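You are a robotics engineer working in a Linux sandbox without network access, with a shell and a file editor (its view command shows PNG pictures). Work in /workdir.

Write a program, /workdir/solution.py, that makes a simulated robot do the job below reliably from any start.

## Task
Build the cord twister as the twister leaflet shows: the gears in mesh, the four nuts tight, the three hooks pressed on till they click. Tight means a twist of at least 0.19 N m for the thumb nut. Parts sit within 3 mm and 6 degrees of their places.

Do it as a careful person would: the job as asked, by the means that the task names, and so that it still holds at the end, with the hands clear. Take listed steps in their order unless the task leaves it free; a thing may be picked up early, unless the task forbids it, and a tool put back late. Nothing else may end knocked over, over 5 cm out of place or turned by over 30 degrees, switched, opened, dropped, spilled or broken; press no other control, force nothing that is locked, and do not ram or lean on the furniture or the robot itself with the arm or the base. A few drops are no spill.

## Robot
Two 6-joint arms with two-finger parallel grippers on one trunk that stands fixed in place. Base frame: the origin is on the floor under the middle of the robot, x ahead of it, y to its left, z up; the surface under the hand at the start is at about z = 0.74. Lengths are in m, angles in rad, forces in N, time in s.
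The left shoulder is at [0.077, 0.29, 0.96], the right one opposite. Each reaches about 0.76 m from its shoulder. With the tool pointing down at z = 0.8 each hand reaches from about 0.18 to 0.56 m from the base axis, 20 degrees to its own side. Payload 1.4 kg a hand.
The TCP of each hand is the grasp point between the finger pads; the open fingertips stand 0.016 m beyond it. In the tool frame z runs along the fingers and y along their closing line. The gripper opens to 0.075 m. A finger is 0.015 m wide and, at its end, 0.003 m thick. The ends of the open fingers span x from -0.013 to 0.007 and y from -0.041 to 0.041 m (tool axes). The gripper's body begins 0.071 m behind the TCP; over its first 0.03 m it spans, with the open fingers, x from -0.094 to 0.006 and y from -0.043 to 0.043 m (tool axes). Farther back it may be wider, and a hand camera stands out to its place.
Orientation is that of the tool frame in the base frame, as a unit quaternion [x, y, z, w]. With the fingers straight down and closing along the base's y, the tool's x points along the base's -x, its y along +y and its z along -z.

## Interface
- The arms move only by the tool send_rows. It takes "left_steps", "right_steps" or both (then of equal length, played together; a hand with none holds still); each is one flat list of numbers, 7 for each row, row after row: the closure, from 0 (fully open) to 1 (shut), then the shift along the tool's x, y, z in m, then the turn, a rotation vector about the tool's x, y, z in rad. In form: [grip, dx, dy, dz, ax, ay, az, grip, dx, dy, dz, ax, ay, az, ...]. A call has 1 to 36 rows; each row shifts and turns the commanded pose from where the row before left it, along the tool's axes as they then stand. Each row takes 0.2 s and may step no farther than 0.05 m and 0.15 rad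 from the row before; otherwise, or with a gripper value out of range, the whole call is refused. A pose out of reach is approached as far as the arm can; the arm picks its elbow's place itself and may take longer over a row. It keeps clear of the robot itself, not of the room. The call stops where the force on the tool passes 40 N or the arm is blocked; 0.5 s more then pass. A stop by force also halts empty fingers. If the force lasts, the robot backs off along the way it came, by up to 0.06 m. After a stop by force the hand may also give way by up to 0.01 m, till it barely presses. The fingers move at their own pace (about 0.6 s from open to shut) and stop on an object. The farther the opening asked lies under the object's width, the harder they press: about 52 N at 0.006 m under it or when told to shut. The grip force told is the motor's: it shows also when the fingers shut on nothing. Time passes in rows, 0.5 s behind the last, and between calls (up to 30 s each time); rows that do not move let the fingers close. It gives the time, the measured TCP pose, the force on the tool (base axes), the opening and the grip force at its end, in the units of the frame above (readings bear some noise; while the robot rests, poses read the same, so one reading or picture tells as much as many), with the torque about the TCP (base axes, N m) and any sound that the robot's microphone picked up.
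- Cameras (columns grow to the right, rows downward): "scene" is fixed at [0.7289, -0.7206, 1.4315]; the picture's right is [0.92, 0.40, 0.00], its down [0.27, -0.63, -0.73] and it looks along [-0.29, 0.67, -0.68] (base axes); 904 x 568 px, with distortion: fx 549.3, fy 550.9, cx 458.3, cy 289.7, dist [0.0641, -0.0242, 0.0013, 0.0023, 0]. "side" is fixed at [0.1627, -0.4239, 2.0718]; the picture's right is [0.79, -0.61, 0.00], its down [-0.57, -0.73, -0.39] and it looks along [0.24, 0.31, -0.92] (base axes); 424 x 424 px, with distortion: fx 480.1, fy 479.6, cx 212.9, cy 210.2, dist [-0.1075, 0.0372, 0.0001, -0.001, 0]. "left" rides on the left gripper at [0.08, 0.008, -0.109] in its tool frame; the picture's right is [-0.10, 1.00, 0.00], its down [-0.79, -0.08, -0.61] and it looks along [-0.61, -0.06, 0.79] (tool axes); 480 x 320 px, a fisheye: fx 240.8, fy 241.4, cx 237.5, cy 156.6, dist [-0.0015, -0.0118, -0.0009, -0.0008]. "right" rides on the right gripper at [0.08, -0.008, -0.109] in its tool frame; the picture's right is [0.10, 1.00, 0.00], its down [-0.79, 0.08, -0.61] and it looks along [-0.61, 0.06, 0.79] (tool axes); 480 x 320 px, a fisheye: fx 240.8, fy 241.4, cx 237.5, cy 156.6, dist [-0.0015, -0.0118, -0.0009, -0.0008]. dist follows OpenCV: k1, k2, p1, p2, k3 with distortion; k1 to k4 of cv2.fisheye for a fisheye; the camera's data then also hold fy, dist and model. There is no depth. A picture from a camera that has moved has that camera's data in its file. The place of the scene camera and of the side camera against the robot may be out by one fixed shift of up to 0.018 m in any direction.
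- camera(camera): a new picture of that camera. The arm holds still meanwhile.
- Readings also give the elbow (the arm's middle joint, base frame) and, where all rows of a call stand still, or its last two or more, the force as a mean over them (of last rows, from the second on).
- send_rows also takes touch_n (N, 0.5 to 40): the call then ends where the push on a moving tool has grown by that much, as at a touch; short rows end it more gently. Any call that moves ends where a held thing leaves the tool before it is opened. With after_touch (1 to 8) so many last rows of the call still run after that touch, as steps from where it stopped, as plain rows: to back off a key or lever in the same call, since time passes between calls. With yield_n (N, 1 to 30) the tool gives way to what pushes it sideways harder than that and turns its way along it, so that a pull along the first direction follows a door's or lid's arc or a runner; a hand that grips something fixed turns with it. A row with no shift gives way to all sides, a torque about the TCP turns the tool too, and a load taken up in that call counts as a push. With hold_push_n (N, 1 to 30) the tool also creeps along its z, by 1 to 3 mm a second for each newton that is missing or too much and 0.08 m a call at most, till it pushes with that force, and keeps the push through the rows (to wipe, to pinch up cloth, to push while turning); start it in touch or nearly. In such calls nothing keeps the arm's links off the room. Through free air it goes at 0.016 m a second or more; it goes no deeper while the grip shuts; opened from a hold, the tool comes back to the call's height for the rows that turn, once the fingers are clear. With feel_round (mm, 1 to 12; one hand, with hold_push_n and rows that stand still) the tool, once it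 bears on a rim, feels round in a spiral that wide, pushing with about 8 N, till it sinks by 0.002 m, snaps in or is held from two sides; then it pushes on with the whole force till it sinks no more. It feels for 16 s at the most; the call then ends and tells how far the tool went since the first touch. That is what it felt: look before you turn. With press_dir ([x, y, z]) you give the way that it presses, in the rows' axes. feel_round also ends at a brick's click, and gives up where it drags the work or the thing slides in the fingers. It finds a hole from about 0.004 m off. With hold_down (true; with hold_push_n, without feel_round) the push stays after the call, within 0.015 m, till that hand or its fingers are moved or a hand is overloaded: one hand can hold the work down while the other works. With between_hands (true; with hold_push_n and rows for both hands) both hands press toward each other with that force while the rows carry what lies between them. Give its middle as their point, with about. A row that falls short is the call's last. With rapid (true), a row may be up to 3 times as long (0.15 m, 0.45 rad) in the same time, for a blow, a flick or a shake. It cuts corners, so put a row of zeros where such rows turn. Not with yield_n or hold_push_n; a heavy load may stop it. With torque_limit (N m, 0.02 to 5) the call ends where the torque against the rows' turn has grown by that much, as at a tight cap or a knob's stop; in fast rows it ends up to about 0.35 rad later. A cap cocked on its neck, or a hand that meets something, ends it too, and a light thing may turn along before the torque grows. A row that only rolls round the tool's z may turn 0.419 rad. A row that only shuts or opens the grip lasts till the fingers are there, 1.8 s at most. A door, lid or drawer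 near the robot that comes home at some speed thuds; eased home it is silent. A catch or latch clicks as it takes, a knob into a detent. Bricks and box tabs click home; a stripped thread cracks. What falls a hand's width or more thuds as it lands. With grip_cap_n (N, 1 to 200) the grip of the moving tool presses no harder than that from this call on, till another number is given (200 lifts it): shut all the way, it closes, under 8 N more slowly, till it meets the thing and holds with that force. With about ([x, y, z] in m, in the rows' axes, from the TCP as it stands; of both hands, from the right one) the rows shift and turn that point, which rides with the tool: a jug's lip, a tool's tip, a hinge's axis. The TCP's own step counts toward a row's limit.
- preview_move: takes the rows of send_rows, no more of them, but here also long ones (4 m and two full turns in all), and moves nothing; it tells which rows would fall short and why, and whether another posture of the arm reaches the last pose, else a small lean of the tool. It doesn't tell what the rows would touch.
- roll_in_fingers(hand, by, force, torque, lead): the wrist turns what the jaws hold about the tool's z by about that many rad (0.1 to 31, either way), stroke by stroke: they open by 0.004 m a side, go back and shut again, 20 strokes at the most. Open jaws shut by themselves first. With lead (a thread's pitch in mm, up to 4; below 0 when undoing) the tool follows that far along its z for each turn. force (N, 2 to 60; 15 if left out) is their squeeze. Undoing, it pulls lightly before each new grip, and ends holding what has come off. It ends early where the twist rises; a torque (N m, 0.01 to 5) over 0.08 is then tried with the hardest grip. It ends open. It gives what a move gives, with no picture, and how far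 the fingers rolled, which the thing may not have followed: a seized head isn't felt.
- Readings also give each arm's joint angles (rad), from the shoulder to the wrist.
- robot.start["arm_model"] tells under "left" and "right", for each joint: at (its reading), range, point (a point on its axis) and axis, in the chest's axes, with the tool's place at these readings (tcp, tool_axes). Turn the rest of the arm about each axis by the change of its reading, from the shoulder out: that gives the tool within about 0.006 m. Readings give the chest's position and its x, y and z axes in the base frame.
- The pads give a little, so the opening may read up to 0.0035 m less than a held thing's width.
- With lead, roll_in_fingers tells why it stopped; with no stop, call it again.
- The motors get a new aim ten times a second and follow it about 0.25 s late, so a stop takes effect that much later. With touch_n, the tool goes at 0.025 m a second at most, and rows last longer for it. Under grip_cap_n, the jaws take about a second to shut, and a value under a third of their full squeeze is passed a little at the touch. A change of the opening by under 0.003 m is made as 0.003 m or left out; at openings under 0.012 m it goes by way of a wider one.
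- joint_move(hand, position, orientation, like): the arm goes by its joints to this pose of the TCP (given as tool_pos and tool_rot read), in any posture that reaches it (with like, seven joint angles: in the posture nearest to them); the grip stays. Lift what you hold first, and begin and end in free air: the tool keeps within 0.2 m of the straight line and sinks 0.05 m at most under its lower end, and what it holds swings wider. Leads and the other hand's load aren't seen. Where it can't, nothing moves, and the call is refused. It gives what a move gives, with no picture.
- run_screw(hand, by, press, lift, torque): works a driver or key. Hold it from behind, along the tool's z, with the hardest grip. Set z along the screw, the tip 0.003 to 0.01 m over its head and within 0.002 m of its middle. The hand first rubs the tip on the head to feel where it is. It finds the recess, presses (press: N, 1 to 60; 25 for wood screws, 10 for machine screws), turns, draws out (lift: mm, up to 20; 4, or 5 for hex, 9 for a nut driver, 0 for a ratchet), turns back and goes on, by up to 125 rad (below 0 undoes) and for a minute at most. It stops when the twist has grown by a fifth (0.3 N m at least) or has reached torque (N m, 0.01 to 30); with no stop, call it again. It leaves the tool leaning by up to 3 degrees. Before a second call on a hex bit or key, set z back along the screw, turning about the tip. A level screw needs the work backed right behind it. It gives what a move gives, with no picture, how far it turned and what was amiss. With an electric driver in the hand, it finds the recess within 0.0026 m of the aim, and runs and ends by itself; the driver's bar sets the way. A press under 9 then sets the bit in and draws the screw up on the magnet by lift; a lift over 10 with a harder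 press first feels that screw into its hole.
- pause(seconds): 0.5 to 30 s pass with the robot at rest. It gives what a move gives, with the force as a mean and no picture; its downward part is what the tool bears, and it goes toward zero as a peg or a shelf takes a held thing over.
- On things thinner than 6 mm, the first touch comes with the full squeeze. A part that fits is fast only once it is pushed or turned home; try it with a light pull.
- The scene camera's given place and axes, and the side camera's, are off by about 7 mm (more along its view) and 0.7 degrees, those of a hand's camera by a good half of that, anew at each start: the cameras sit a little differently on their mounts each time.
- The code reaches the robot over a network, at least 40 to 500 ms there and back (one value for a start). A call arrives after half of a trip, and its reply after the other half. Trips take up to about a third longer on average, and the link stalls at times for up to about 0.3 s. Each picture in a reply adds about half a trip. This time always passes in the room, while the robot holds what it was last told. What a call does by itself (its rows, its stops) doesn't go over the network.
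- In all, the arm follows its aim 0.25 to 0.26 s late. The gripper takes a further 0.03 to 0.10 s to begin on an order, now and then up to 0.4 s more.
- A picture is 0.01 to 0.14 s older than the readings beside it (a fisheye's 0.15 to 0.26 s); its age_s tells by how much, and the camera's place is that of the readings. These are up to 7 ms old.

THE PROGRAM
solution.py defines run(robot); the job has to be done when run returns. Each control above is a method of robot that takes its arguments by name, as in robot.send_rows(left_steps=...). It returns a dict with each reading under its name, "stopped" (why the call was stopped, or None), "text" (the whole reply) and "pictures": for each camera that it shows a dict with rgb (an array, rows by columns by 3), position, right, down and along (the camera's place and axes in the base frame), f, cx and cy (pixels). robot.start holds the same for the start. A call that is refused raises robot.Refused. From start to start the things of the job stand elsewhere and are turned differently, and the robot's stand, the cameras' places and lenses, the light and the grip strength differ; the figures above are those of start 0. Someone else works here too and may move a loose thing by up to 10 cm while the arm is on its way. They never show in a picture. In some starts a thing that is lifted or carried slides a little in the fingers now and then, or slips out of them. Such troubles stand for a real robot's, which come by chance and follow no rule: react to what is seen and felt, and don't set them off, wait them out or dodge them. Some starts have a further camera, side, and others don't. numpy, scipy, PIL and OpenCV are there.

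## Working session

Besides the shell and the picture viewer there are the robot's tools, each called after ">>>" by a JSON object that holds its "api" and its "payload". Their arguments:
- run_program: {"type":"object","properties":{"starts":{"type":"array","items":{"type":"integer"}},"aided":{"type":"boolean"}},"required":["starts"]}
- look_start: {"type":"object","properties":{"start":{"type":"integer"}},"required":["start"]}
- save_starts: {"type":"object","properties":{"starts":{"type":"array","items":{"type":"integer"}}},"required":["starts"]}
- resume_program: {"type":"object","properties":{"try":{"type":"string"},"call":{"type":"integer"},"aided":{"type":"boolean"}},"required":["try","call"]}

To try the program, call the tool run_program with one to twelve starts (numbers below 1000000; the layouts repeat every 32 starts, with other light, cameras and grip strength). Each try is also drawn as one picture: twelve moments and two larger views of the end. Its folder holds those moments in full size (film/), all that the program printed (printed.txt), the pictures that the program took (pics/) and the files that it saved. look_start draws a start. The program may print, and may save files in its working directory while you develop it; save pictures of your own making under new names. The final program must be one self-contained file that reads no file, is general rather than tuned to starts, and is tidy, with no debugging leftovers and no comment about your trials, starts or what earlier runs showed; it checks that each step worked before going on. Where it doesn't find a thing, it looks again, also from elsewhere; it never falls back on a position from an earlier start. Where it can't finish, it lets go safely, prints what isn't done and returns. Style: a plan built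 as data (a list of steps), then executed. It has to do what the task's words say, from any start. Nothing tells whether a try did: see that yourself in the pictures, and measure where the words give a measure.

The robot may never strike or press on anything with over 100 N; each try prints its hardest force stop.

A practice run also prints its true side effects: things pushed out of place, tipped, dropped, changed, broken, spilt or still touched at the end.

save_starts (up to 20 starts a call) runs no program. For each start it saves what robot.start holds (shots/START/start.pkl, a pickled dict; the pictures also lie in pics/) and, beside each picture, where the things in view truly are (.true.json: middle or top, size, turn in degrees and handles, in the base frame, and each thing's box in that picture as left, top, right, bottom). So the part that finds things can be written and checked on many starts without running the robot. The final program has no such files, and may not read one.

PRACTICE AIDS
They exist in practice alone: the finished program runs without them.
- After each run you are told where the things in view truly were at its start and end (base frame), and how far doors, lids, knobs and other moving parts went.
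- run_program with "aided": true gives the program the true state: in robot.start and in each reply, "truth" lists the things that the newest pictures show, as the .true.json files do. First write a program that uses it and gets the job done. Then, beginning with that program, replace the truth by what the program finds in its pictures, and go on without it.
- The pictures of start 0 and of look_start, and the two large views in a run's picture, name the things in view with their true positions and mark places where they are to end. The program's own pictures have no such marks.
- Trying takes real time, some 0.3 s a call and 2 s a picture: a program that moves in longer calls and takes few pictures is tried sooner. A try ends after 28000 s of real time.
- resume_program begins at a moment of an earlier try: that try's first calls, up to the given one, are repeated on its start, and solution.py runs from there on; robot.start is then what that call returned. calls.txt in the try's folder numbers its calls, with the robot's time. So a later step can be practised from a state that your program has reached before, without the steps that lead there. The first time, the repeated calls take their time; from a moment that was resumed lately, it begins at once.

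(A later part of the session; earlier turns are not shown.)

```bash
cd /workdir && cat src/a_head.py src/b_arm.py src/c_shape.py src/d_parts.py
```

```text
"""Builds the cord twister with two arms, guided by the hand cameras."""
import copy
import functools
import itertools

import cv2
import numpy as np
from scipy.linalg import block_diag
from scipy.spatial import ConvexHull
from scipy.spatial.transform import Rotation

MM = 0.001
DEG = np.pi / 180
UP = np.array([0.0, 0.0, 1.0])


class Trouble(Exception):
    """A step did not work out; the message says what was seen or felt."""


# ---------------------------------------------------------------- poses

def unit(v):
    v = np.asarray(v, float)
    return v / (np.linalg.norm(v, axis=-1, keepdims=True) + 1e-12)


def wrap(angle, period=2 * np.pi):
    return (angle + period / 2) % period - period / 2


def turn(vector):
    """Rotation matrices of rotation vectors."""
    vector = np.array(vector, float)
    if vector.ndim == 1:
        return cv2.Rodrigues(vector)[0]
    return Rotation.from_rotvec(vector.reshape(-1, 3)).as_matrix().reshape(vector.shape + (3,))


def turn_vector(matrix):
    return Rotation.from_matrix(matrix[..., :3, :3]).as_rotvec()


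def about(axis, angle):
    return turn(np.multiply.outer(angle, np.eye(3)["xyz".index(axis)]))


def pose(rotation=np.eye(3), place=(0, 0, 0)):
    rotation, place = np.asarray(rotation, float), np.asarray(place, float)
    result = np.zeros(np.broadcast_shapes(rotation.shape[:-2], place.shape[:-1]) + (4, 4))
    result[..., :3, :3], result[..., :3, 3], result[..., 3, 3] = rotation, place, 1
    return result


def inverse(frame):
    back = np.swapaxes(frame[..., :3, :3], -1, -2)
    return pose(back, -(back @ frame[..., :3, 3:])[..., 0])


def apply(frame, points):
    moved = np.asarray(points, float) @ np.swapaxes(frame[..., :3, :3], -1, -2)
    return moved + (frame[..., None, :3, 3] if frame.ndim > 2 and np.ndim(points) > 1 else frame[..., :3, 3])


def shifted(frame, shift):
    return pose(frame[..., :3, :3], frame[..., :3, 3] + shift)


def nudged(frame, step):
    """The frame shifted by step[:3] and turned about its origin by step[3:], in its parent's axes."""
    step = np.asarray(step, float)
    return pose(turn(step[..., 3:]) @ frame[..., :3, :3], frame[..., :3, 3] + step[..., :3])


def difference(frame, other):
    """The step that nudges other into frame."""
    spin = turn_vector(frame[..., :3, :3] @ np.swapaxes(other[..., :3, :3], -1, -2))
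    return np.concatenate([frame[..., :3, 3] - other[..., :3, 3], spin], -1)


def swung(frame, centre, vector):
    """The frame turned about the point centre."""
    rotation = turn(vector)
    return pose(rotation, centre - rotation @ centre) @ frame


def heading(vector):
    return np.arctan2(vector[..., 1], vector[..., 0])


def tool_axes(yaw, tilt):
    """Fingers down, then tipped by tilt toward the heading yaw; the closing line stays level."""
    return about("z", yaw) @ about("y", np.pi - np.asarray(tilt))


def align(source, target):
    """The least rotation vector that takes the direction source to target."""
    axis = np.cross(unit(source), unit(target))
    return unit(axis) * np.arctan2(np.linalg.norm(axis), unit(source) @ unit(target))


def spread(place, spin):
    """Covariance of a pose from its standard deviations."""
    return np.diag(np.r_[np.broadcast_to(place, 3), np.broadcast_to(spin, 3)] ** 2.0)


def jacobian(function, x, h=1e-6):
    value = function(x)
    return value, np.stack([(function(x + h * e) - value) / h for e in np.eye(len(x))], -1)


def grid(*axes):
    return [a.ravel() for a in np.meshgrid(*axes, indexing="ij")]


# ---------------------------------------------------------------- arm

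class Arm:
    """Closed-form kinematics. Joints: heading, shoulder, elbow, wrist pitch, wrist sway, roll."""

    def __init__(self, model, chest):
        used = [0, 1, 3, 4, 5, 6]
        at, limits = np.array(model["at"])[used], np.array(model["range"])[used] + [0.05, -0.05]
        point = np.array(model["point"])[used] + chest
        axes = Rotation.from_matrix(np.array(model["tool_axes"]).T).as_matrix()
        self.start = pose(axes, np.array(model["tcp"]) + chest)
        self.root = np.r_[point[0, :2], point[1, 2]]
        self.stand_off = np.linalg.norm(point[1] - self.root)
        self.upper, self.fore = np.linalg.norm(point[2:4] - point[1:3], axis=1)
        self.crook = at[2] - np.linalg.norm(align(point[2] - point[1], point[3] - point[2]))
        sway_axis = unit(np.array(model["axis"])[used][4])
        wrist = point[4] + sway_axis * ((point[3] - point[4]) @ sway_axis)
        self.neck = np.linalg.norm(wrist - point[3])
        self.reach = axes.T @ (self.start[:3, 3] - wrist) * [1, 0, 1]
        self.low = np.r_[-2.0, limits[1, 0], self.crook + 0.31, limits[3, 0], limits[4, 0] - np.pi / 2, limits[5, 0]]
        self.high = np.r_[2.0, limits[1:4, 1], limits[4, 1] - np.pi / 2, limits[5, 1]]

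    @staticmethod
    def _plane(angle):
        out = np.stack([np.cos(angle), np.sin(angle), 0 * angle], -1)
        return out, np.cross(UP, out), lambda a: np.sin(a)[..., None] * out + np.cos(a)[..., None] * UP

    def forward(self, joints):
        head, shoulder, elbow, pitch, sway, roll = np.moveaxis(np.asarray(joints, float), -1, 0)
        out, side, lean = self._plane(head)
        total = shoulder + elbow + pitch
        wrist = (self.root + self.stand_off * out + self.upper * lean(shoulder)
                 + self.fore * lean(shoulder + elbow - self.crook) + self.neck * lean(total))
        z = np.cos(sway)[..., None] * lean(total) + np.sin(sway)[..., None] * side
        level = lean(total + np.pi / 2)
        x = np.cos(roll)[..., None] * level + np.sin(roll)[..., None] * np.cross(z, level)
        axes = np.stack([x, np.cross(z, x), z], -1)
        return pose(axes, wrist + axes @ self.reach)

    def joints(self, frame):
        x, z = frame[..., :3, 0], frame[..., :3, 2]
        wrist = frame[..., :3, 3] - frame[..., :3, :3] @ self.reach - self.root
        head = heading(wrist)
        out, side, lean = self._plane(head)
        total = np.arctan2((z * out).sum(-1), z[..., 2]) % (2 * np.pi)
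        sway = np.arcsin(np.clip((z * side).sum(-1), -1, 1))
        level = lean(total + np.pi / 2)
        roll = np.arctan2((x * np.cross(z, level)).sum(-1), (x * level).sum(-1))
        link = wrist - self.stand_off * out - self.neck * lean(total)
        cosine = ((link ** 2).sum(-1) - self.upper ** 2 - self.fore ** 2) / (2 * self.upper * self.fore)
        bend = np.arccos(np.clip(cosine, -1, 1))
        shoulder = (np.arctan2((link * out).sum(-1), link[..., 2])
                    - np.arctan2(self.fore * np.sin(bend), self.upper + self.fore * np.cos(bend)))
        elbow = bend + self.crook
        return np.stack([head, shoulder, elbow, total - shoulder - elbow, sway, roll], -1)

    def margin(self, joints):
        """How far the nearest joint is from its end; below zero out of reach."""
        return np.minimum(joints - self.low, self.high - joints).min(-1)


# ---------------------------------------------------------------- shapes

WIRE_RADIUS = 1.0 * MM


def box(low, high):
    return np.array(list(itertools.product(*zip(low, high))), float)


def path_marks(points, spacing=2.0):
    """Evenly spread points with their directions along a polyline."""
    points = np.asarray(points, float)
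    lengths = np.r_[0, np.cumsum(np.linalg.norm(np.diff(points, axis=0), axis=1))]
    count = max(2, int(round(lengths[-1] / spacing)))
    at = (np.arange(count) + 0.5) * lengths[-1] / count
    piece = np.searchsorted(lengths, at) - 1
    direction = unit(points[piece + 1] - points[piece])
    return np.c_[points[piece] + direction * (at - lengths[piece])[:, None], direction]


def ring_marks(x, y, z, radius, spacing=2.0):
    count = max(10, int(2 * np.pi * radius / spacing))
    angle = (np.arange(count) + 0.5) * 2 * np.pi / count
    cos, sin = np.cos(angle), np.sin(angle)
    return np.c_[x + radius * cos, y + radius * sin, z + 0 * cos, -sin, cos, 0 * cos]


def square_marks(half_x, half_y, z, spacing=4.0):
    corners = [(half_x * a, half_y * b, z) for a, b in ((1, 1), (-1, 1), (-1, -1), (1, -1), (1, 1))]
    return np.vstack([path_marks(corners[i:i + 2], spacing)[1:-1] for i in range(4)])


class Shape:
    """A solid of upright cylinders (x, y, bottom, top, radius) and convex hulls, given in mm.

    marks are points and directions of its sharp edges, and sides the cylinders whose outline shows.
    wire is the middle line of a thin wire on it. bulk is a plainer shape around it, for keeping clear of it.
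    """

    def __init__(self, cylinders=(), hulls=(), marks=(), sides=None, wire=None, bulk=None):
        self.bulk = bulk or self
        self.wire = np.zeros((0, 6)) if wire is None else path_marks(wire) * [MM, MM, MM, 1, 1, 1]
        self.cylinders = np.array(cylinders, float).reshape(-1, 5) * MM
        self.sides = self.cylinders if sides is None else np.array(sides, float).reshape(-1, 5) * MM
        self.corners = [np.array(corners, float) * MM for corners in hulls]
        self.hulls = [np.unique(ConvexHull(c).equations.round(7), axis=0) for c in self.corners]
        self.marks = np.vstack([np.zeros((0, 6)), *marks]) * [MM, MM, MM, 1, 1, 1]
        rims = [ring_marks(x, y, z, r, 5 * MM)[:, :3] for x, y, low, top, r in self.cylinders
                for z in np.linspace(low, top, 2 + int((top - low) / 0.012))]
        self.skin = np.vstack(rims + self.corners + [self.wire[:, :3]])
        self.low, self.high = self.skin.min(0), self.skin.max(0)
        self.middle = (self.low + self.high) / 2
        self.radius = np.linalg.norm(self.skin - self.middle, axis=1).max()

    def edges(self, eye):
        across = np.c_[WIRE_RADIUS * unit(np.cross(self.wire[:, 3:], eye - self.wire[:, :3])), 0 * self.wire[:, 3:]]
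        found = [self.marks, self.wire + across, self.wire - across]
        for x, y, low, top, radius in self.sides:
            offset = eye[:2] - (x, y)
            half = np.arccos(min(radius / (np.linalg.norm(offset) + 1e-9), 1))
            count = max(2, int((top - low) / (2 * MM)))
            z = low + (np.arange(count) + 0.5) * (top - low) / count
            for angle in heading(offset) + np.array([-half, half]):
                found.append(np.c_[0 * z + x + radius * np.cos(angle), 0 * z + y + radius * np.sin(angle),
                                   z, 0 * z, 0 * z, 0 * z + 1])
        found = np.vstack(found)
        return found[:, :3], found[:, 3:]

    def hides(self, eye, points, grown=-0.2 * MM):
        """Which of the points lie behind the solid, seen from eye."""
        ray = points - eye
        ray = np.where(abs(ray) < 1e-9, 1e-9, ray)
        hidden = np.zeros(len(points), bool)
        for x, y, low, top, radius in self.cylinders:
            offset = eye[:2] - (x, y)
            a, b = (ray[:, :2] ** 2).sum(1), ray[:, :2] @ offset
            square = b * b - a * (offset @ offset - (radius + grown) ** 2)
            root = np.sqrt(np.maximum(square, 0))
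            ends = np.sort((np.array([low - grown, top + grown]) - eye[2]) / ray[:, 2:], axis=1)
            enter, leave = np.maximum((-b - root) / a, ends[:, 0]), np.minimum((-b + root) / a, ends[:, 1])
            hidden |= (square > 0) & (np.maximum(enter, 0) < np.minimum(leave, 1))
        for planes in self.hulls:
            slope = ray @ planes[:, :3].T
            slope = np.where(abs(slope) < 1e-12, 1e-12, slope)
            cut = (grown - planes[:, :3] @ eye - planes[:, 3]) / slope
            hidden |= np.where(slope < 0, cut, 0).max(1) < np.where(slope > 0, cut, 1).min(1).clip(None, 1)
        return hidden

    def distance(self, points):
        nearest = np.full(len(points), 1.0)
        for x, y, low, top, radius in self.cylinders:
            out = np.hypot(points[:, 0] - x, points[:, 1] - y) - radius
            over = np.maximum(low - points[:, 2], points[:, 2] - top)
            nearest = np.minimum(nearest, np.where((out > 0) & (over > 0), np.hypot(out, over), np.maximum(out, over)))
        for planes in self.hulls:
            nearest = np.minimum(nearest, (points @ planes[:, :3].T + planes[:, 3]).max(1))
        return nearest


class Body:
    """A shape at a pose that is known to within the covariance doubt."""

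    def __init__(self, shape, frame, doubt=None):
        self.shape, self.frame, self.doubt = shape, frame, doubt

    @property
    def middle(self):
        return apply(self.frame, self.shape.middle)

    def hides(self, eye, points, **grown):
        back = inverse(self.frame)
        return self.shape.hides(apply(back, eye), apply(back, points), **grown)

    def distance(self, points, horizon=0.06):
        """Distances to the body, exact as far as the horizon."""
        local, shape = apply(inverse(self.frame), points), self.shape.bulk
        near = ((local > shape.low - horizon) & (local < shape.high + horizon)).all(-1)
        found = np.full(near.shape, horizon)
        found[near] = np.minimum(shape.distance(local[near]), horizon)
        return found


# ---------------------------------------------------------------- the kit (mm)

TABLE_LEVEL, MAT_LEVEL, PLATE_LEVEL = 0.740, 0.748, 0.778
SHAFT_CIRCLE = 40.5
BUSHES = [(0.0, 0.0)] + [(SHAFT_CIRCLE * np.cos(a), SHAFT_CIRCLE * np.sin(a)) for a in np.radians([0, 120, 240])]
STUDS = [(58.0, 58.0), (58.0, -58.0), (-58.0, 58.0), (-58.0, -58.0)]
BUSH_TOP, STUD_TOP = 12.2, 54.3

BASE = Shape(
    cylinders=[(x, y, 0, BUSH_TOP, 9.3) for x, y in BUSHES] + [(x, y, 0, STUD_TOP, 2.8) for x, y in STUDS],
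    hulls=[box((-78, -78, -8), (78, 78, 0))],
    marks=[square_marks(78, 78, 0), square_marks(78, 78, -8)]
    + [ring_marks(x, y, z, r) for x, y in BUSHES for z, r in ((0, 9.3), (BUSH_TOP, 9.3), (BUSH_TOP, 3.5))],
    sides=[(x, y, 0, BUSH_TOP, 9.3) for x, y in BUSHES])


def gear_shape(teeth, root, tip, bottom, top, hub_top, height):
    hub, shaft = 7.9, 3.7
    flank = np.array([(root, -2.15), (tip, -1.0), (tip, 1.0), (root, 2.15)])
    marks = [ring_marks(0, 0, z, r) for z, r in ((top, hub), (hub_top, hub), (hub_top, shaft), (height, 2.3))]
    hulls = []
    for spin in about("z", np.arange(teeth) * 2 * np.pi / teeth):
        faces = [np.c_[flank, [z] * 4] @ spin.T for z in (bottom, top)]
        hulls.append(np.vstack(faces))
        for a, b, c, d in faces:
            marks += [path_marks([a, b]), path_marks([c, d]), np.r_[(b + c) / 2, unit(c - b)][None]]
    round_parts = [(0, 0, 0, height, shaft), (0, 0, top, hub_top, hub)]
    return Shape(round_parts + [(0, 0, bottom, top, root)], hulls, marks,
                 sides=[(0, 0, 1, bottom, shaft), round_parts[1], (0, 0, hub_top, height - 2, shaft)],
                 bulk=Shape(round_parts + [(0, 0, bottom, top, tip)]))


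DRIVE_GEAR = gear_shape(20, 22.0, 27.0, 34.0, 43.2, 54.5, 70.0)
SMALL_GEAR = gear_shape(12, 12.0, 16.9, 11.7, 20.8, 32.2, 52.0)
SPACER = Shape([(0, 0, 0, 35.5, 7.9)], marks=[ring_marks(0, 0, z, r) for z in (0, 35.5) for r in (7.9, 3.8)])
NUT = Shape([(0, 0, 0, 6, 6.9), (0, 0, 6, 14, 12.4)],
            marks=[ring_marks(0, 0, z, r) for z, r in ((0, 3.1), (0, 6.9), (6, 6.9), (6, 12.4), (14, 12.4), (14, 3.1))])
HOOK = Shape([(0, 0, 0, 17, 8.7)], marks=[ring_marks(0, 0, z, r) for z, r in ((0, 3.9), (0, 8.7), (17, 8.7))],
             wire=[(0, 0, 17), (0, 0, 23.5)] + [(6.9 * np.cos(a), 0, 33.2 + 6.9 * np.sin(a))
                                                for a in np.radians(np.arange(-45, 176, 20))],
             bulk=Shape([(0, 0, 0, 17, 8.7), (0, 0, 17, 25, 1.5), (0, 0, 25, 41, 8)]))
COVER = Shape(
    cylinders=[(0, 0, 4, 22.5, 10.8)], hulls=[box((-72, -72, 0), (72, 72, 4))],
    marks=[square_marks(72, 72, 0), square_marks(72, 72, 4)]
    + [ring_marks(0, 0, z, r) for z, r in ((4, 10.8), (22.5, 10.8), (22.5, 4.3))]
    + [ring_marks(x, y, 4, 3.7) for x, y in STUDS] + [ring_marks(x, y, 4, 6.9) for x, y in BUSHES[1:]])

# The work station, in the axes of the base.
MAT = Shape(hulls=[box((-205, -322, -60), (125, 320, -30))])
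STOPS = Shape(hulls=[box((-88, -88, -30), (88, 88, -13))])
RACK = Shape(hulls=[box((-171, 155, -30), (85, 195.5, 8))])
RACK_HOLES = [(-25, 175), (-85, 175), (-145, 175)]
RAILS = Shape(hulls=[box((-25, -268, -30), (95, -180, -14))])
LEAFLET = Shape(hulls=[[(x, y, z) for y in (-212, 212) for x, z in ((0, 0), (158, 276), (212, 0))]])
LEAFLET_PLACE = np.array([175, 38, -36]) * MM
TABLE = Shape(hulls=[box((-245, -1000, -136), (1000, 1000, -38))])

# The robot's own stand, in the robot's axes.
STAND = Shape(cylinders=[(60, y, 850, 1000, 60) for y in (-300, 300)],
              hulls=[box((-100, -436, 808), (163, 436, 852)), box((-100, -110, 600), (110, 110, 808))])
```

```bash
cd /workdir && cat src/e_vision.py src/f_hand.py
```

```text
# ---------------------------------------------------------------- pictures

# How many pixels white spreads into black in a picture.
BLOOM = 0.7


class Shot:
    """One picture with its lens, the camera's pose and the bodies of the hand that took it."""

    def __init__(self, picture):
        self.rgb = np.asarray(picture["rgb"])
        self.focal = np.array([picture["f"], picture.get("fy", picture["f"])], float)
        self.centre = np.array([picture["cx"], picture["cy"]], float)
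        self.lens = np.array(picture.get("dist", np.zeros(5)), float)
        self.fisheye = picture.get("model") == "fisheye"
        axes = np.array([picture["right"], picture["down"], picture["along"]], float).T
        self.told = pose(Rotation.from_matrix(axes).as_matrix(), picture["position"])
        self.frame, self.blockers = self.told, []
        self.prepare()

    def prepare(self):
        self.image = cv2.GaussianBlur(self.rgb.astype(np.float32), (0, 0), 0.7)
        across, down = (cv2.Sobel(self.image, cv2.CV_32F, *order, scale=1 / 8) for order in ((1, 0), (0, 1)))
        xx, xy, yy = (across * across).sum(2), (across * down).sum(2), (down * down).sum(2)
        self.grain = np.sqrt(np.median(xx + yy))
        self.slant = np.dstack([xx - yy, 2 * xy]) / (xx + yy + (3 + 2 * self.grain) ** 2)[..., None]

    @property
    def eye(self):
        return self.frame[:3, 3]

    def from_tool(self):
        """The same shot in the axes of the tool that took it."""
        shot = copy.copy(self)
        shot.frame, shot.blockers = inverse(self.tool) @ self.frame, [Body(self.blockers[0].shape, pose())]
        return shot

    def pixels(self, points):
        local = (np.asarray(points) - self.eye) @ self.frame[:3, :3]
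        x, y, z = np.moveaxis(local, -1, 0)
        k = self.lens
        if self.fisheye:
            radius = np.hypot(x, y) + 1e-12
            angle = np.arctan2(radius, z)
            square = np.minimum(angle * angle, 2)
            gain = angle * (1 + square * (k[0] + square * (k[1] + square * (k[2] + square * k[3])))) / radius
            return np.stack([x * gain, y * gain], -1) * self.focal + self.centre
        x, y = x / np.maximum(z, 1e-3), y / np.maximum(z, 1e-3)
        square = np.minimum(x * x + y * y, 1.5)
        gain = 1 + square * (k[0] + square * (k[1] + square * k[4]))
        return np.stack([x * gain + 2 * k[2] * x * y + k[3] * (square + 2 * x * x),
                         y * gain + 2 * k[3] * x * y + k[2] * (square + 2 * y * y)], -1) * self.focal + self.centre

    def rays(self, pixels):
        matrix = np.array([[self.focal[0], 0, self.centre[0]], [0, self.focal[1], self.centre[1]], [0, 0, 1]])
        straighten = cv2.fisheye.undistortPoints if self.fisheye else cv2.undistortPoints
        flat = straighten(np.array(pixels, float).reshape(-1, 1, 2), matrix, self.lens).reshape(-1, 2)
        return unit(np.c_[flat, np.ones(len(flat))]) @ self.frame[:3, :3].T

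    def on_level(self, pixels, z):
        rays = self.rays(pixels)
        return self.eye + rays * ((z - self.eye[2]) / np.minimum(rays[:, 2], -0.02))[:, None]

    def shows(self, points, others=(), grown=-0.2 * MM):
        """Which points are inside the picture and behind neither the hand nor the other bodies."""
        pixels = self.pixels(points)
        seen = ((pixels > 3) & (pixels < np.array(self.rgb.shape[1::-1]) - 4)).all(1)
        if self.fisheye:
            seen &= np.linalg.norm((pixels - self.centre) / self.focal, axis=1) < 1
        for body, margin in [(b, 1.5 * MM) for b in self.blockers] + [(b, grown) for b in others]:
            if seen.any():
                rays, centre = points[seen] - self.eye, body.middle - self.eye
                along = np.clip(rays @ centre / (rays * rays).sum(1), 0, 1)
                near = np.linalg.norm(along[:, None] * rays - centre, axis=1) < body.shape.radius + 2 * abs(margin)
                if near.any():
                    near = np.flatnonzero(seen)[near]
                    seen[near] = ~body.hides(self.eye, points[near], grown=margin)
        return seen

    def sample(self, pixels, image=None, smooth=cv2.INTER_LINEAR):
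        image = self.image if image is None else image
        pixels = np.asarray(pixels, np.float32)
        flat = pixels.reshape(-1, 1, 2) if pixels.ndim < 3 else pixels
        values = cv2.remap(image, flat, None, smooth, borderMode=cv2.BORDER_REPLICATE)
        return values.reshape(pixels.shape[:-1] + image.shape[2:])

    def outline(self, body, others=()):
        """The body's visible edge points, their pixels and edge normals, and the share in view."""
        eye = apply(inverse(body.frame), self.eye)
        local, directions = body.shape.edges(eye)
        facing = ~body.shape.hides(eye, local)
        local, directions = local[facing], directions[facing]
        seen = self.shows(apply(body.frame, local), others)
        local, directions = local[seen], directions[seen]
        pixels = self.pixels(apply(body.frame, local))
        along = unit(self.pixels(apply(body.frame, local + 1e-4 * directions)) - pixels)
        return local, pixels, np.c_[-along[:, 1], along[:, 0]], seen.mean()

    def agreement(self, pixels, normals):
        """Per edge point, from 1 on an edge that runs the right way to -1 on one that runs across."""
        double = np.c_[normals[:, 0] ** 2 - normals[:, 1] ** 2, 2 * normals[:, 0] * normals[:, 1]]
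        return (self.sample(pixels, self.slant) * double).sum(-1)

    def nearest_edges(self, pixels, normals, sigma):
        """Offsets to the likeliest edge along each normal, and how much each one counts."""
        steps = np.arange(-np.ceil(2.5 * sigma) - 0.5, np.ceil(2.5 * sigma) + 0.51, 0.5)
        lines = pixels[:, None] + steps[:, None] * normals[:, None]
        along = np.c_[normals[:, 1], -normals[:, 0]][:, None]
        colour = sum(self.sample(lines + k * along, smooth=cv2.INTER_CUBIC) for k in (-1, 0, 1)) / 3
        slope, steps = np.linalg.norm(colour[:, 2:] - colour[:, :-2], axis=2), steps[1:-1]
        peak = (slope[:, 1:-1] >= slope[:, :-2]) & (slope[:, 1:-1] > slope[:, 2:])
        score = peak * np.minimum(slope[:, 1:-1], 25) * np.exp(-0.5 * (steps[1:-1] / sigma) ** 2)
        row, best = np.arange(len(pixels)), score.argmax(1) + 1
        before, top, after = slope[row, best - 1], slope[row, best], slope[row, best + 1]
        offsets = steps[best] + np.clip(0.25 * (before - after) / np.minimum(before - 2 * top + after, -1e-6), -1, 1)
        behind, ahead = (colour[row, np.clip(best + 1 + k, 0, len(steps) + 1)].mean(1) + 5 for k in (-3, 3))
        offsets = offsets + BLOOM * (ahead - behind) / (ahead + behind)
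        return offsets, (score.max(1) > 0) * np.clip((top - 1 - self.grain) / 8, 0, 1)

    def hits(self, pixels, normals):
        """Per edge point, how well it lies on an edge of the picture (0 to 1)."""
        offsets, weights = self.nearest_edges(pixels, normals, 1.0)
        straight = self.agreement(pixels + offsets[:, None] * normals, normals)
        return weights * np.exp(-(offsets / 1.1) ** 2) * np.clip(straight * 2, 0, 1)

    def match(self, body, others=()):
        """How well the body's outline lies on edges of the picture (0 to 1), and the share in view."""
        _, pixels, normals, share = self.outline(body, others)
        return (float(self.hits(pixels, normals).mean()), share) if len(pixels) >= 8 else (0.0, 0.0)

    def evidence(self, body, others=()):
        """How much of the body's outline the picture confirms, less a little for the rest."""
        _, pixels, normals, _ = self.outline(body, others)
        once = np.unique(np.round(pixels / 3), axis=0, return_index=True)[1]
        return float((self.hits(pixels[once], normals[once]) - 0.15).sum()) if len(pixels) >= 8 else 0.0

    def slide(self, body, others=()):
        """The body's frame, moved across the line of sight within its doubt to where it fits best, and that fit."""
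        _, pixels, normals, _ = self.outline(body, others)
        if len(pixels) < 8:
            return body.frame, 0.0
        middle = body.middle
        _, gain = jacobian(lambda step: self.pixels(middle + step), np.zeros(3))
        blur = gain @ body.doubt[:3, :3] @ gain.T + 0.01 * np.eye(2)
        reach = np.minimum(np.ceil(3 * np.sqrt(np.diag(blur) + 1)), 30)
        thin = slice(None, None, 1 + len(pixels) // 120)
        best = np.zeros(2)
        for xs, ys in ([np.arange(-r, r + 1, 2.0) for r in reach], [(-1, 0, 1)] * 2):
            shifts = best + np.stack(grid(xs, ys), -1)
            score = self.agreement(pixels[thin] + shifts[:, None], normals[thin]).mean(1)
            score -= 0.012 * (shifts @ np.linalg.inv(blur + np.eye(2)) * shifts).sum(1)
            best = shifts[score.argmax()]
        return shifted(body.frame, body.doubt[:3, :3] @ gain.T @ np.linalg.solve(blur, best)), float(score.max())


def fit(body, shots, others=(), start=None, sigmas=(2.5, 1.8, 1.3, 1.0, 1.0), noise=1.2):
    """The body's pose and doubt after matching its edges in the shots, weighed against what was known."""
    moved = Body(body.shape, body.frame if start is None else start)
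    known = np.linalg.inv(body.doubt)
    normal = known
    for sigma in sigmas:
        found = []
        for shot in shots:
            local, pixels, normals, _ = shot.outline(moved, others)
            if len(local) >= 8:
                offsets, weights = shot.nearest_edges(pixels, normals, sigma)
                targets = pixels + offsets[:, None] * normals
                weights = weights * np.clip(0.3 + 1.5 * shot.agreement(targets, normals), 0.05, 1)
                found.append((shot, local, normals, targets, weights))
        for _ in range(2):
            normal, pull = known, known @ difference(moved.frame, body.frame)
            for shot, local, normals, targets, weights in found:
                points = apply(moved.frame, local)
                miss, slope = jacobian(lambda s: ((shot.pixels(points + s) - targets) * normals).sum(1), np.zeros(3))
                slope = np.c_[slope, np.cross(points - moved.frame[:3, 3], slope)]
                weights = weights / (1 + (miss / (0.5 * sigma)) ** 2) / noise ** 2
                normal, pull = normal + slope.T @ (weights[:, None] * slope), pull + slope.T @ (weights * miss)
            moved.frame = nudged(moved.frame, -np.linalg.solve(normal, pull))
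    moved.doubt = np.linalg.inv(normal)
    return moved


def track(body, shot, others=()):
    """Follows a body into a new shot. Gives the body, how well it matches, and the share in view."""
    tries = [fit(body, [shot], others, start) for start in (body.frame, shot.slide(body, others)[0])]
    scores = [shot.match(found, others) for found in tries]
    best = int(scores[1][0] > scores[0][0] + 0.02)
    return tries[best], *scores[best]


# ---------------------------------------------------------------- hand

FINGER_BACK = np.array([(-7.2, 0, 16), (-17.7, 0, 5), (-27.2, 0, -10), (-36.6, 0, -25), (-46.9, 0, -40)])
FINGER_OUTSIDE = np.array([(6.3, 2.3, 16), (6.8, 4.2, 3), (6.7, 6.6, -10), (8.4, 9.4, -22), (8.6, 14.7, -35),
                           (9.0, 20.3, -50)])
# Cross sections of a finger: z, then from and to in x, then its thickness.
FINGER_CUTS = np.array([(16, -7, 6.5, 3), (3, -17, 7, 4.8), (-10, -27, 7, 7.2), (-22, -35, 8, 10), (-40, -49, 9, 18),
                        (-55, -72, 9, 23), (-71, -94, 9, 25)])
OPENING = 75 * MM


def hand_shape(width):
    """Fingers and palm, as they block the hand camera's view."""
    hulls = [box((-94, -46, -105), (9, 46, -66))]
    for side, (a, b) in itertools.product((1, -1), ((0, 2), (2, 3), (3, 6))):
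        hulls.append([(x, side * (width / MM / 2 + y), z) for z, back, front, thick in FINGER_CUTS[[a, b]]
                      for x in (back, front) for y in (0.6, thick)])
    return Shape(hulls=hulls)


@functools.lru_cache(maxsize=64)
def hand_balls(width):
    """Balls (x, y, z, radius) that fill the fingers, the palm and the wrist."""
    balls = []
    for z in (14.5, 11, 7, 3, -2, -7, -13, -20, -28, -38, -49, -61):
        back, front, thick = (np.interp(-z, -FINGER_CUTS[:, 0], FINGER_CUTS[:, k]) for k in (1, 2, 3))
        radius = thick / 2
        count = int(np.ceil((front - back - thick) / max(3.5, 1.3 * radius))) + 1
        balls += [(x, side * (width / MM / 2 + radius), z, radius)
                  for x in np.linspace(back + radius, front - radius, count) for side in (1, -1)]
    balls += [(x, y, -84, 16) for x in np.linspace(-80, -8, 5) for y in np.linspace(-34, 34, 5)]
    balls += [(-44, 0, z, 36) for z in (-120, -150, -180)] + [(-44, 0, -225, 48), (-95, 0, -168, 40)]
    return np.array(balls) * MM


def camera_balls(camera):
    """Balls that fill the hand camera and its rod."""
    lens = camera[:3, 3] / MM
    housing = lens - 4 * camera[:3, 2]
    balls = [(*(housing + camera[:3, :3] @ corner), 8) for corner in box((-6, -6, -6), (6, 6, 6))]
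    balls += [(*(lens + share * (np.array([-44, 0, -112]) - lens)), 6) for share in np.linspace(0.12, 0.75, 9)]
    return np.array(balls) * MM


class Hand:
    """Moves one arm. Its public poses are true ones; the motors' readings differ by the joint offsets."""

    def __init__(self, robot, side):
        start = robot.start
        self.robot, self.side = robot, side
        self.arm = Arm(start["arm_model"][side], np.array(start["chest position"]))
        self.told_mount = inverse(self.arm.start) @ Shot(start["pictures"][side]).told
        self.mount, self.offsets, self.stand = self.told_mount, np.zeros(6), np.zeros(3)
        self.command = self.arm.start
        self.gap, self.load, self.part, self.exit = OPENING, None, None, None
        self.note(start)

    def note(self, reply):
        self.reply = reply
        self.reading = pose(Rotation.from_quat(reply[self.side + "_tool_rot"]).as_matrix(),
                            reply[self.side + "_tool_pos"])
        self.width = reply[self.side + "_grip_width"]
        self.force, self.torque = (np.array(reply[self.side + name]) for name in ("_contact_force", "_ft_torque"))

    def true(self, reading):
        return self.frame_at(self.arm.joints(reading))

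    def joints(self, frame):
        return self.arm.joints(shifted(frame, -self.stand)) - self.offsets

    def frame_at(self, joints):
        return shifted(self.arm.forward(joints + self.offsets), self.stand)

    def margin(self, frame):
        return self.arm.margin(self.joints(frame))

    def balls(self, width, load=None):
        """Balls that fill the hand and the load, a body in the tool's axes."""
        balls = np.vstack([hand_balls(width), camera_balls(self.mount)])
        if load is None:
            return balls
        skin = apply(load.frame, np.vstack([load.shape.bulk.skin, load.shape.marks[::8, :3]]))
        return np.vstack([balls, np.c_[skin, np.zeros(len(skin))]])

    def within_reach(self, frame):
        return self.frame_at(np.clip(self.joints(frame), self.arm.low, self.arm.high))

    @property
    def frame(self):
        return self.true(self.reading)

    @property
    def aim(self):
        return self.true(self.command)

    def rows(self, frames, gaps, stride, twist):
        """Rows that take the command through the frames, none longer than stride or twist."""
        rows, command = [], self.command
        joints = np.clip(self.joints(np.array(frames)), self.arm.low, self.arm.high)
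        for target, gap in zip(self.arm.forward(joints), gaps):
            step = difference(target, command)
            count = int(np.ceil(max(np.linalg.norm(step[:3]) / stride, np.linalg.norm(step[3:]) / twist, 1e-9)))
            for _ in range(count):
                local = command[:3, :3].T @ step.reshape(2, 3).T / count
                command = nudged(command, step / count)
                rows.append(([float(np.clip(1 - gap / OPENING, 0, 1)), *local.T.ravel().tolist()], command))
        return rows

    def play(self, frames, gaps=None, rest=0, stride=0.045, twist=0.14, **options):
        """Commands the frames in turn and rests for some rows. Gives why it stopped early, if it did."""
        frames = list(frames) + [frames[-1]] * rest
        gaps = list(np.broadcast_to(self.gap if gaps is None else gaps, len(frames) - rest))
        rows = self.rows(frames, gaps + gaps[-1:] * rest, stride, twist)
        for first in range(0, len(rows), 36):
            chunk = rows[first:first + 36]
            reply = self.robot.send_rows(**{self.side + "_steps": [x for row, _ in chunk for x in row]}, **options)
            self.note(reply)
            self.command, self.gap = chunk[-1][1], (1 - chunk[-1][0][0]) * OPENING
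            if reply["stopped"] or "out of reach" in reply["text"]:
                self.command = self.reading
                return reply["stopped"] or "out of reach"
        return None

    def go(self, frames, rest=0, **options):
        """Moves through free air."""
        stopped = self.play(frames, rest=rest, **options)
        if stopped:
            raise Trouble(f"the {self.side} hand was stopped: {stopped}")

    def settle(self, target, within=0.5 * MM, tries=4):
        """Corrects for the joints' friction till the hand is at the target."""
        for _ in range(tries):
            miss = difference(target, self.frame)
            if np.linalg.norm(miss[:3]) < within and np.linalg.norm(miss[3:]) < 12 * within:
                break
            self.go([nudged(self.aim, 0.75 * miss)], rest=2)

    def anchor(self):
        """Makes the command known, by a move of the joints to the nearest pose with some reach to spare."""
        goal = self.arm.forward(np.clip(self.arm.joints(self.reading), self.arm.low + 0.05, self.arm.high - 0.05))
        like = np.maximum(self.reply[self.side + "_joint angles"], [-9, -9, -9, self.arm.low[2] + 0.1, -9, -9, -9])
        self.note(self.robot.joint_move(hand=self.side, position=goal[:3, 3].tolist(), like=like.tolist(),
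                                        orientation=Rotation.from_matrix(goal[:3, :3]).as_quat().tolist()))
        self.command = goal

    def lower(self, bottom, step=2.5 * MM, line=None):
        """Lowers the hand down to the height bottom, and tells whether it was held up before.

        While the hand is above the pose line, its load is steered to pass where that pose has it.
        """
        free = None
        while self.frame[2, 3] > bottom:
            before, aim = self.frame[2, 3], shifted(self.aim, -step * UP)
            if free is not None and line is not None and before > line[2, 3]:
                load = self.load.frame
                gains = [0.7, 0.7, 0, 0, 0, 0.6 * (self.load.shape.radius > 60 * MM)]
                aim = nudged(aim @ load, gains * difference(line @ load, self.frame @ load)) @ inverse(load)
            self.go([aim], rest=2, stride=5 * MM)
            state = np.array([self.frame[2, 3] - self.aim[2, 3], self.force[2]])
            free = state if free is None else free
            lag, push = state - free
            if lag > 5 * MM or push > 4 or (lag > 2 * MM and push > 1.5 and before - self.frame[2, 3] < 0.4 * step):
                return True
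        return False

    def ease(self):
        """Stops pressing."""
        self.go([self.frame], rest=2, stride=0.01, twist=0.04)

    def withdraw(self):
        """Goes straight back to where the hand last was in free air."""
        if self.exit is not None:
            self.go([self.exit], rest=3, stride=8 * MM, twist=0.05)
            self.exit = None

    def set_gap(self, gap, **options):
        self.go([self.aim], gaps=gap, **options)

    def look(self):
        shot = Shot(self.robot.camera(camera=self.side)["pictures"][self.side])
        shot.hand, shot.width, shot.reading = self, self.width, shot.told @ inverse(self.told_mount)
        self.place_shot(shot)
        return shot

    def place_shot(self, shot):
        shot.tool = self.true(shot.reading)
        shot.frame = shot.tool @ self.mount
        shot.blockers = [Body(hand_shape(shot.width), shot.tool)]


def find_mount(hand, shots):
    """The camera's true place on the hand, and its doubt, from the outline of the dark fingers."""
    def outline(shot, mount):
        shot.frame = mount
        marks, inward = [], []
        for side in (1, -1):
            for line, way in ((FINGER_BACK, side), (FINGER_OUTSIDE, -side)):
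                if line is FINGER_OUTSIDE or shot.width > 30 * MM:
                    marks.append(path_marks((line + (0, shot.width / MM / 2 + 0.6, 0)) * (1, side, 1), 2.5))
                    inward += [way] * len(marks[-1])
        points, directions = np.vstack(marks)[:, :3] * MM, np.vstack(marks)[:, 3:]
        pixels = shot.pixels(points)
        along = unit(shot.pixels(points + 1e-4 * directions) - pixels)
        normals = np.c_[-along[:, 1], along[:, 0]]
        return points, pixels, normals * (np.sign(normals[:, 0]) * inward)[:, None]

    def darkening(shot, pixels, normals, half):
        return (shot.sample(pixels - half * normals) - shot.sample(pixels + half * normals)).mean(-1)

    shifts = np.stack(grid(np.arange(-24, 25.0), np.arange(-24, 25.0)), -1)
    score = 0
    for shot in shots:
        _, pixels, normals = outline(shot, hand.told_mount)
        score = score + darkening(shot, pixels + shifts[:, None], normals, 3).clip(-30, 30).mean(1)
    sideways = -shifts[score.argmax()] / shots[0].focal * np.linalg.norm(hand.told_mount[:3, 3])
    mount = shifted(hand.told_mount, hand.told_mount[:3, :2] @ sideways)
    known = np.linalg.inv(spread(4 * MM, 0.35 * DEG))
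    for sigma in (5, 4, 3, 2, 1.5, 1, 1):
        normal, pull = known, known @ difference(mount, hand.told_mount)
        for shot in shots:
            points, pixels, normals = outline(shot, mount)
            steps = np.arange(-2 * sigma, 2 * sigma + 0.01, 0.1)
            contrast = darkening(shot, pixels + steps[:, None, None] * normals, normals, 0.8)
            best = (contrast * np.exp(-0.1 * (steps / sigma) ** 2)[:, None]).argmax(0)
            targets = pixels + steps[best, None] * normals

            def misses(step):
                shot.frame = nudged(mount, step)
                return ((shot.pixels(points) - targets) * normals).sum(1)

            miss, slope = jacobian(misses, np.zeros(6))
            weights = np.clip(contrast.max(0) / 12 - 0.2, 0, 1) / (1 + (miss / (0.6 * sigma)) ** 2) / len(shots)
            normal, pull = normal + slope.T @ (weights[:, None] * slope), pull + slope.T @ (weights * miss)
        mount = nudged(mount, -np.linalg.solve(normal, pull))
    return mount, np.linalg.inv(normal)
```

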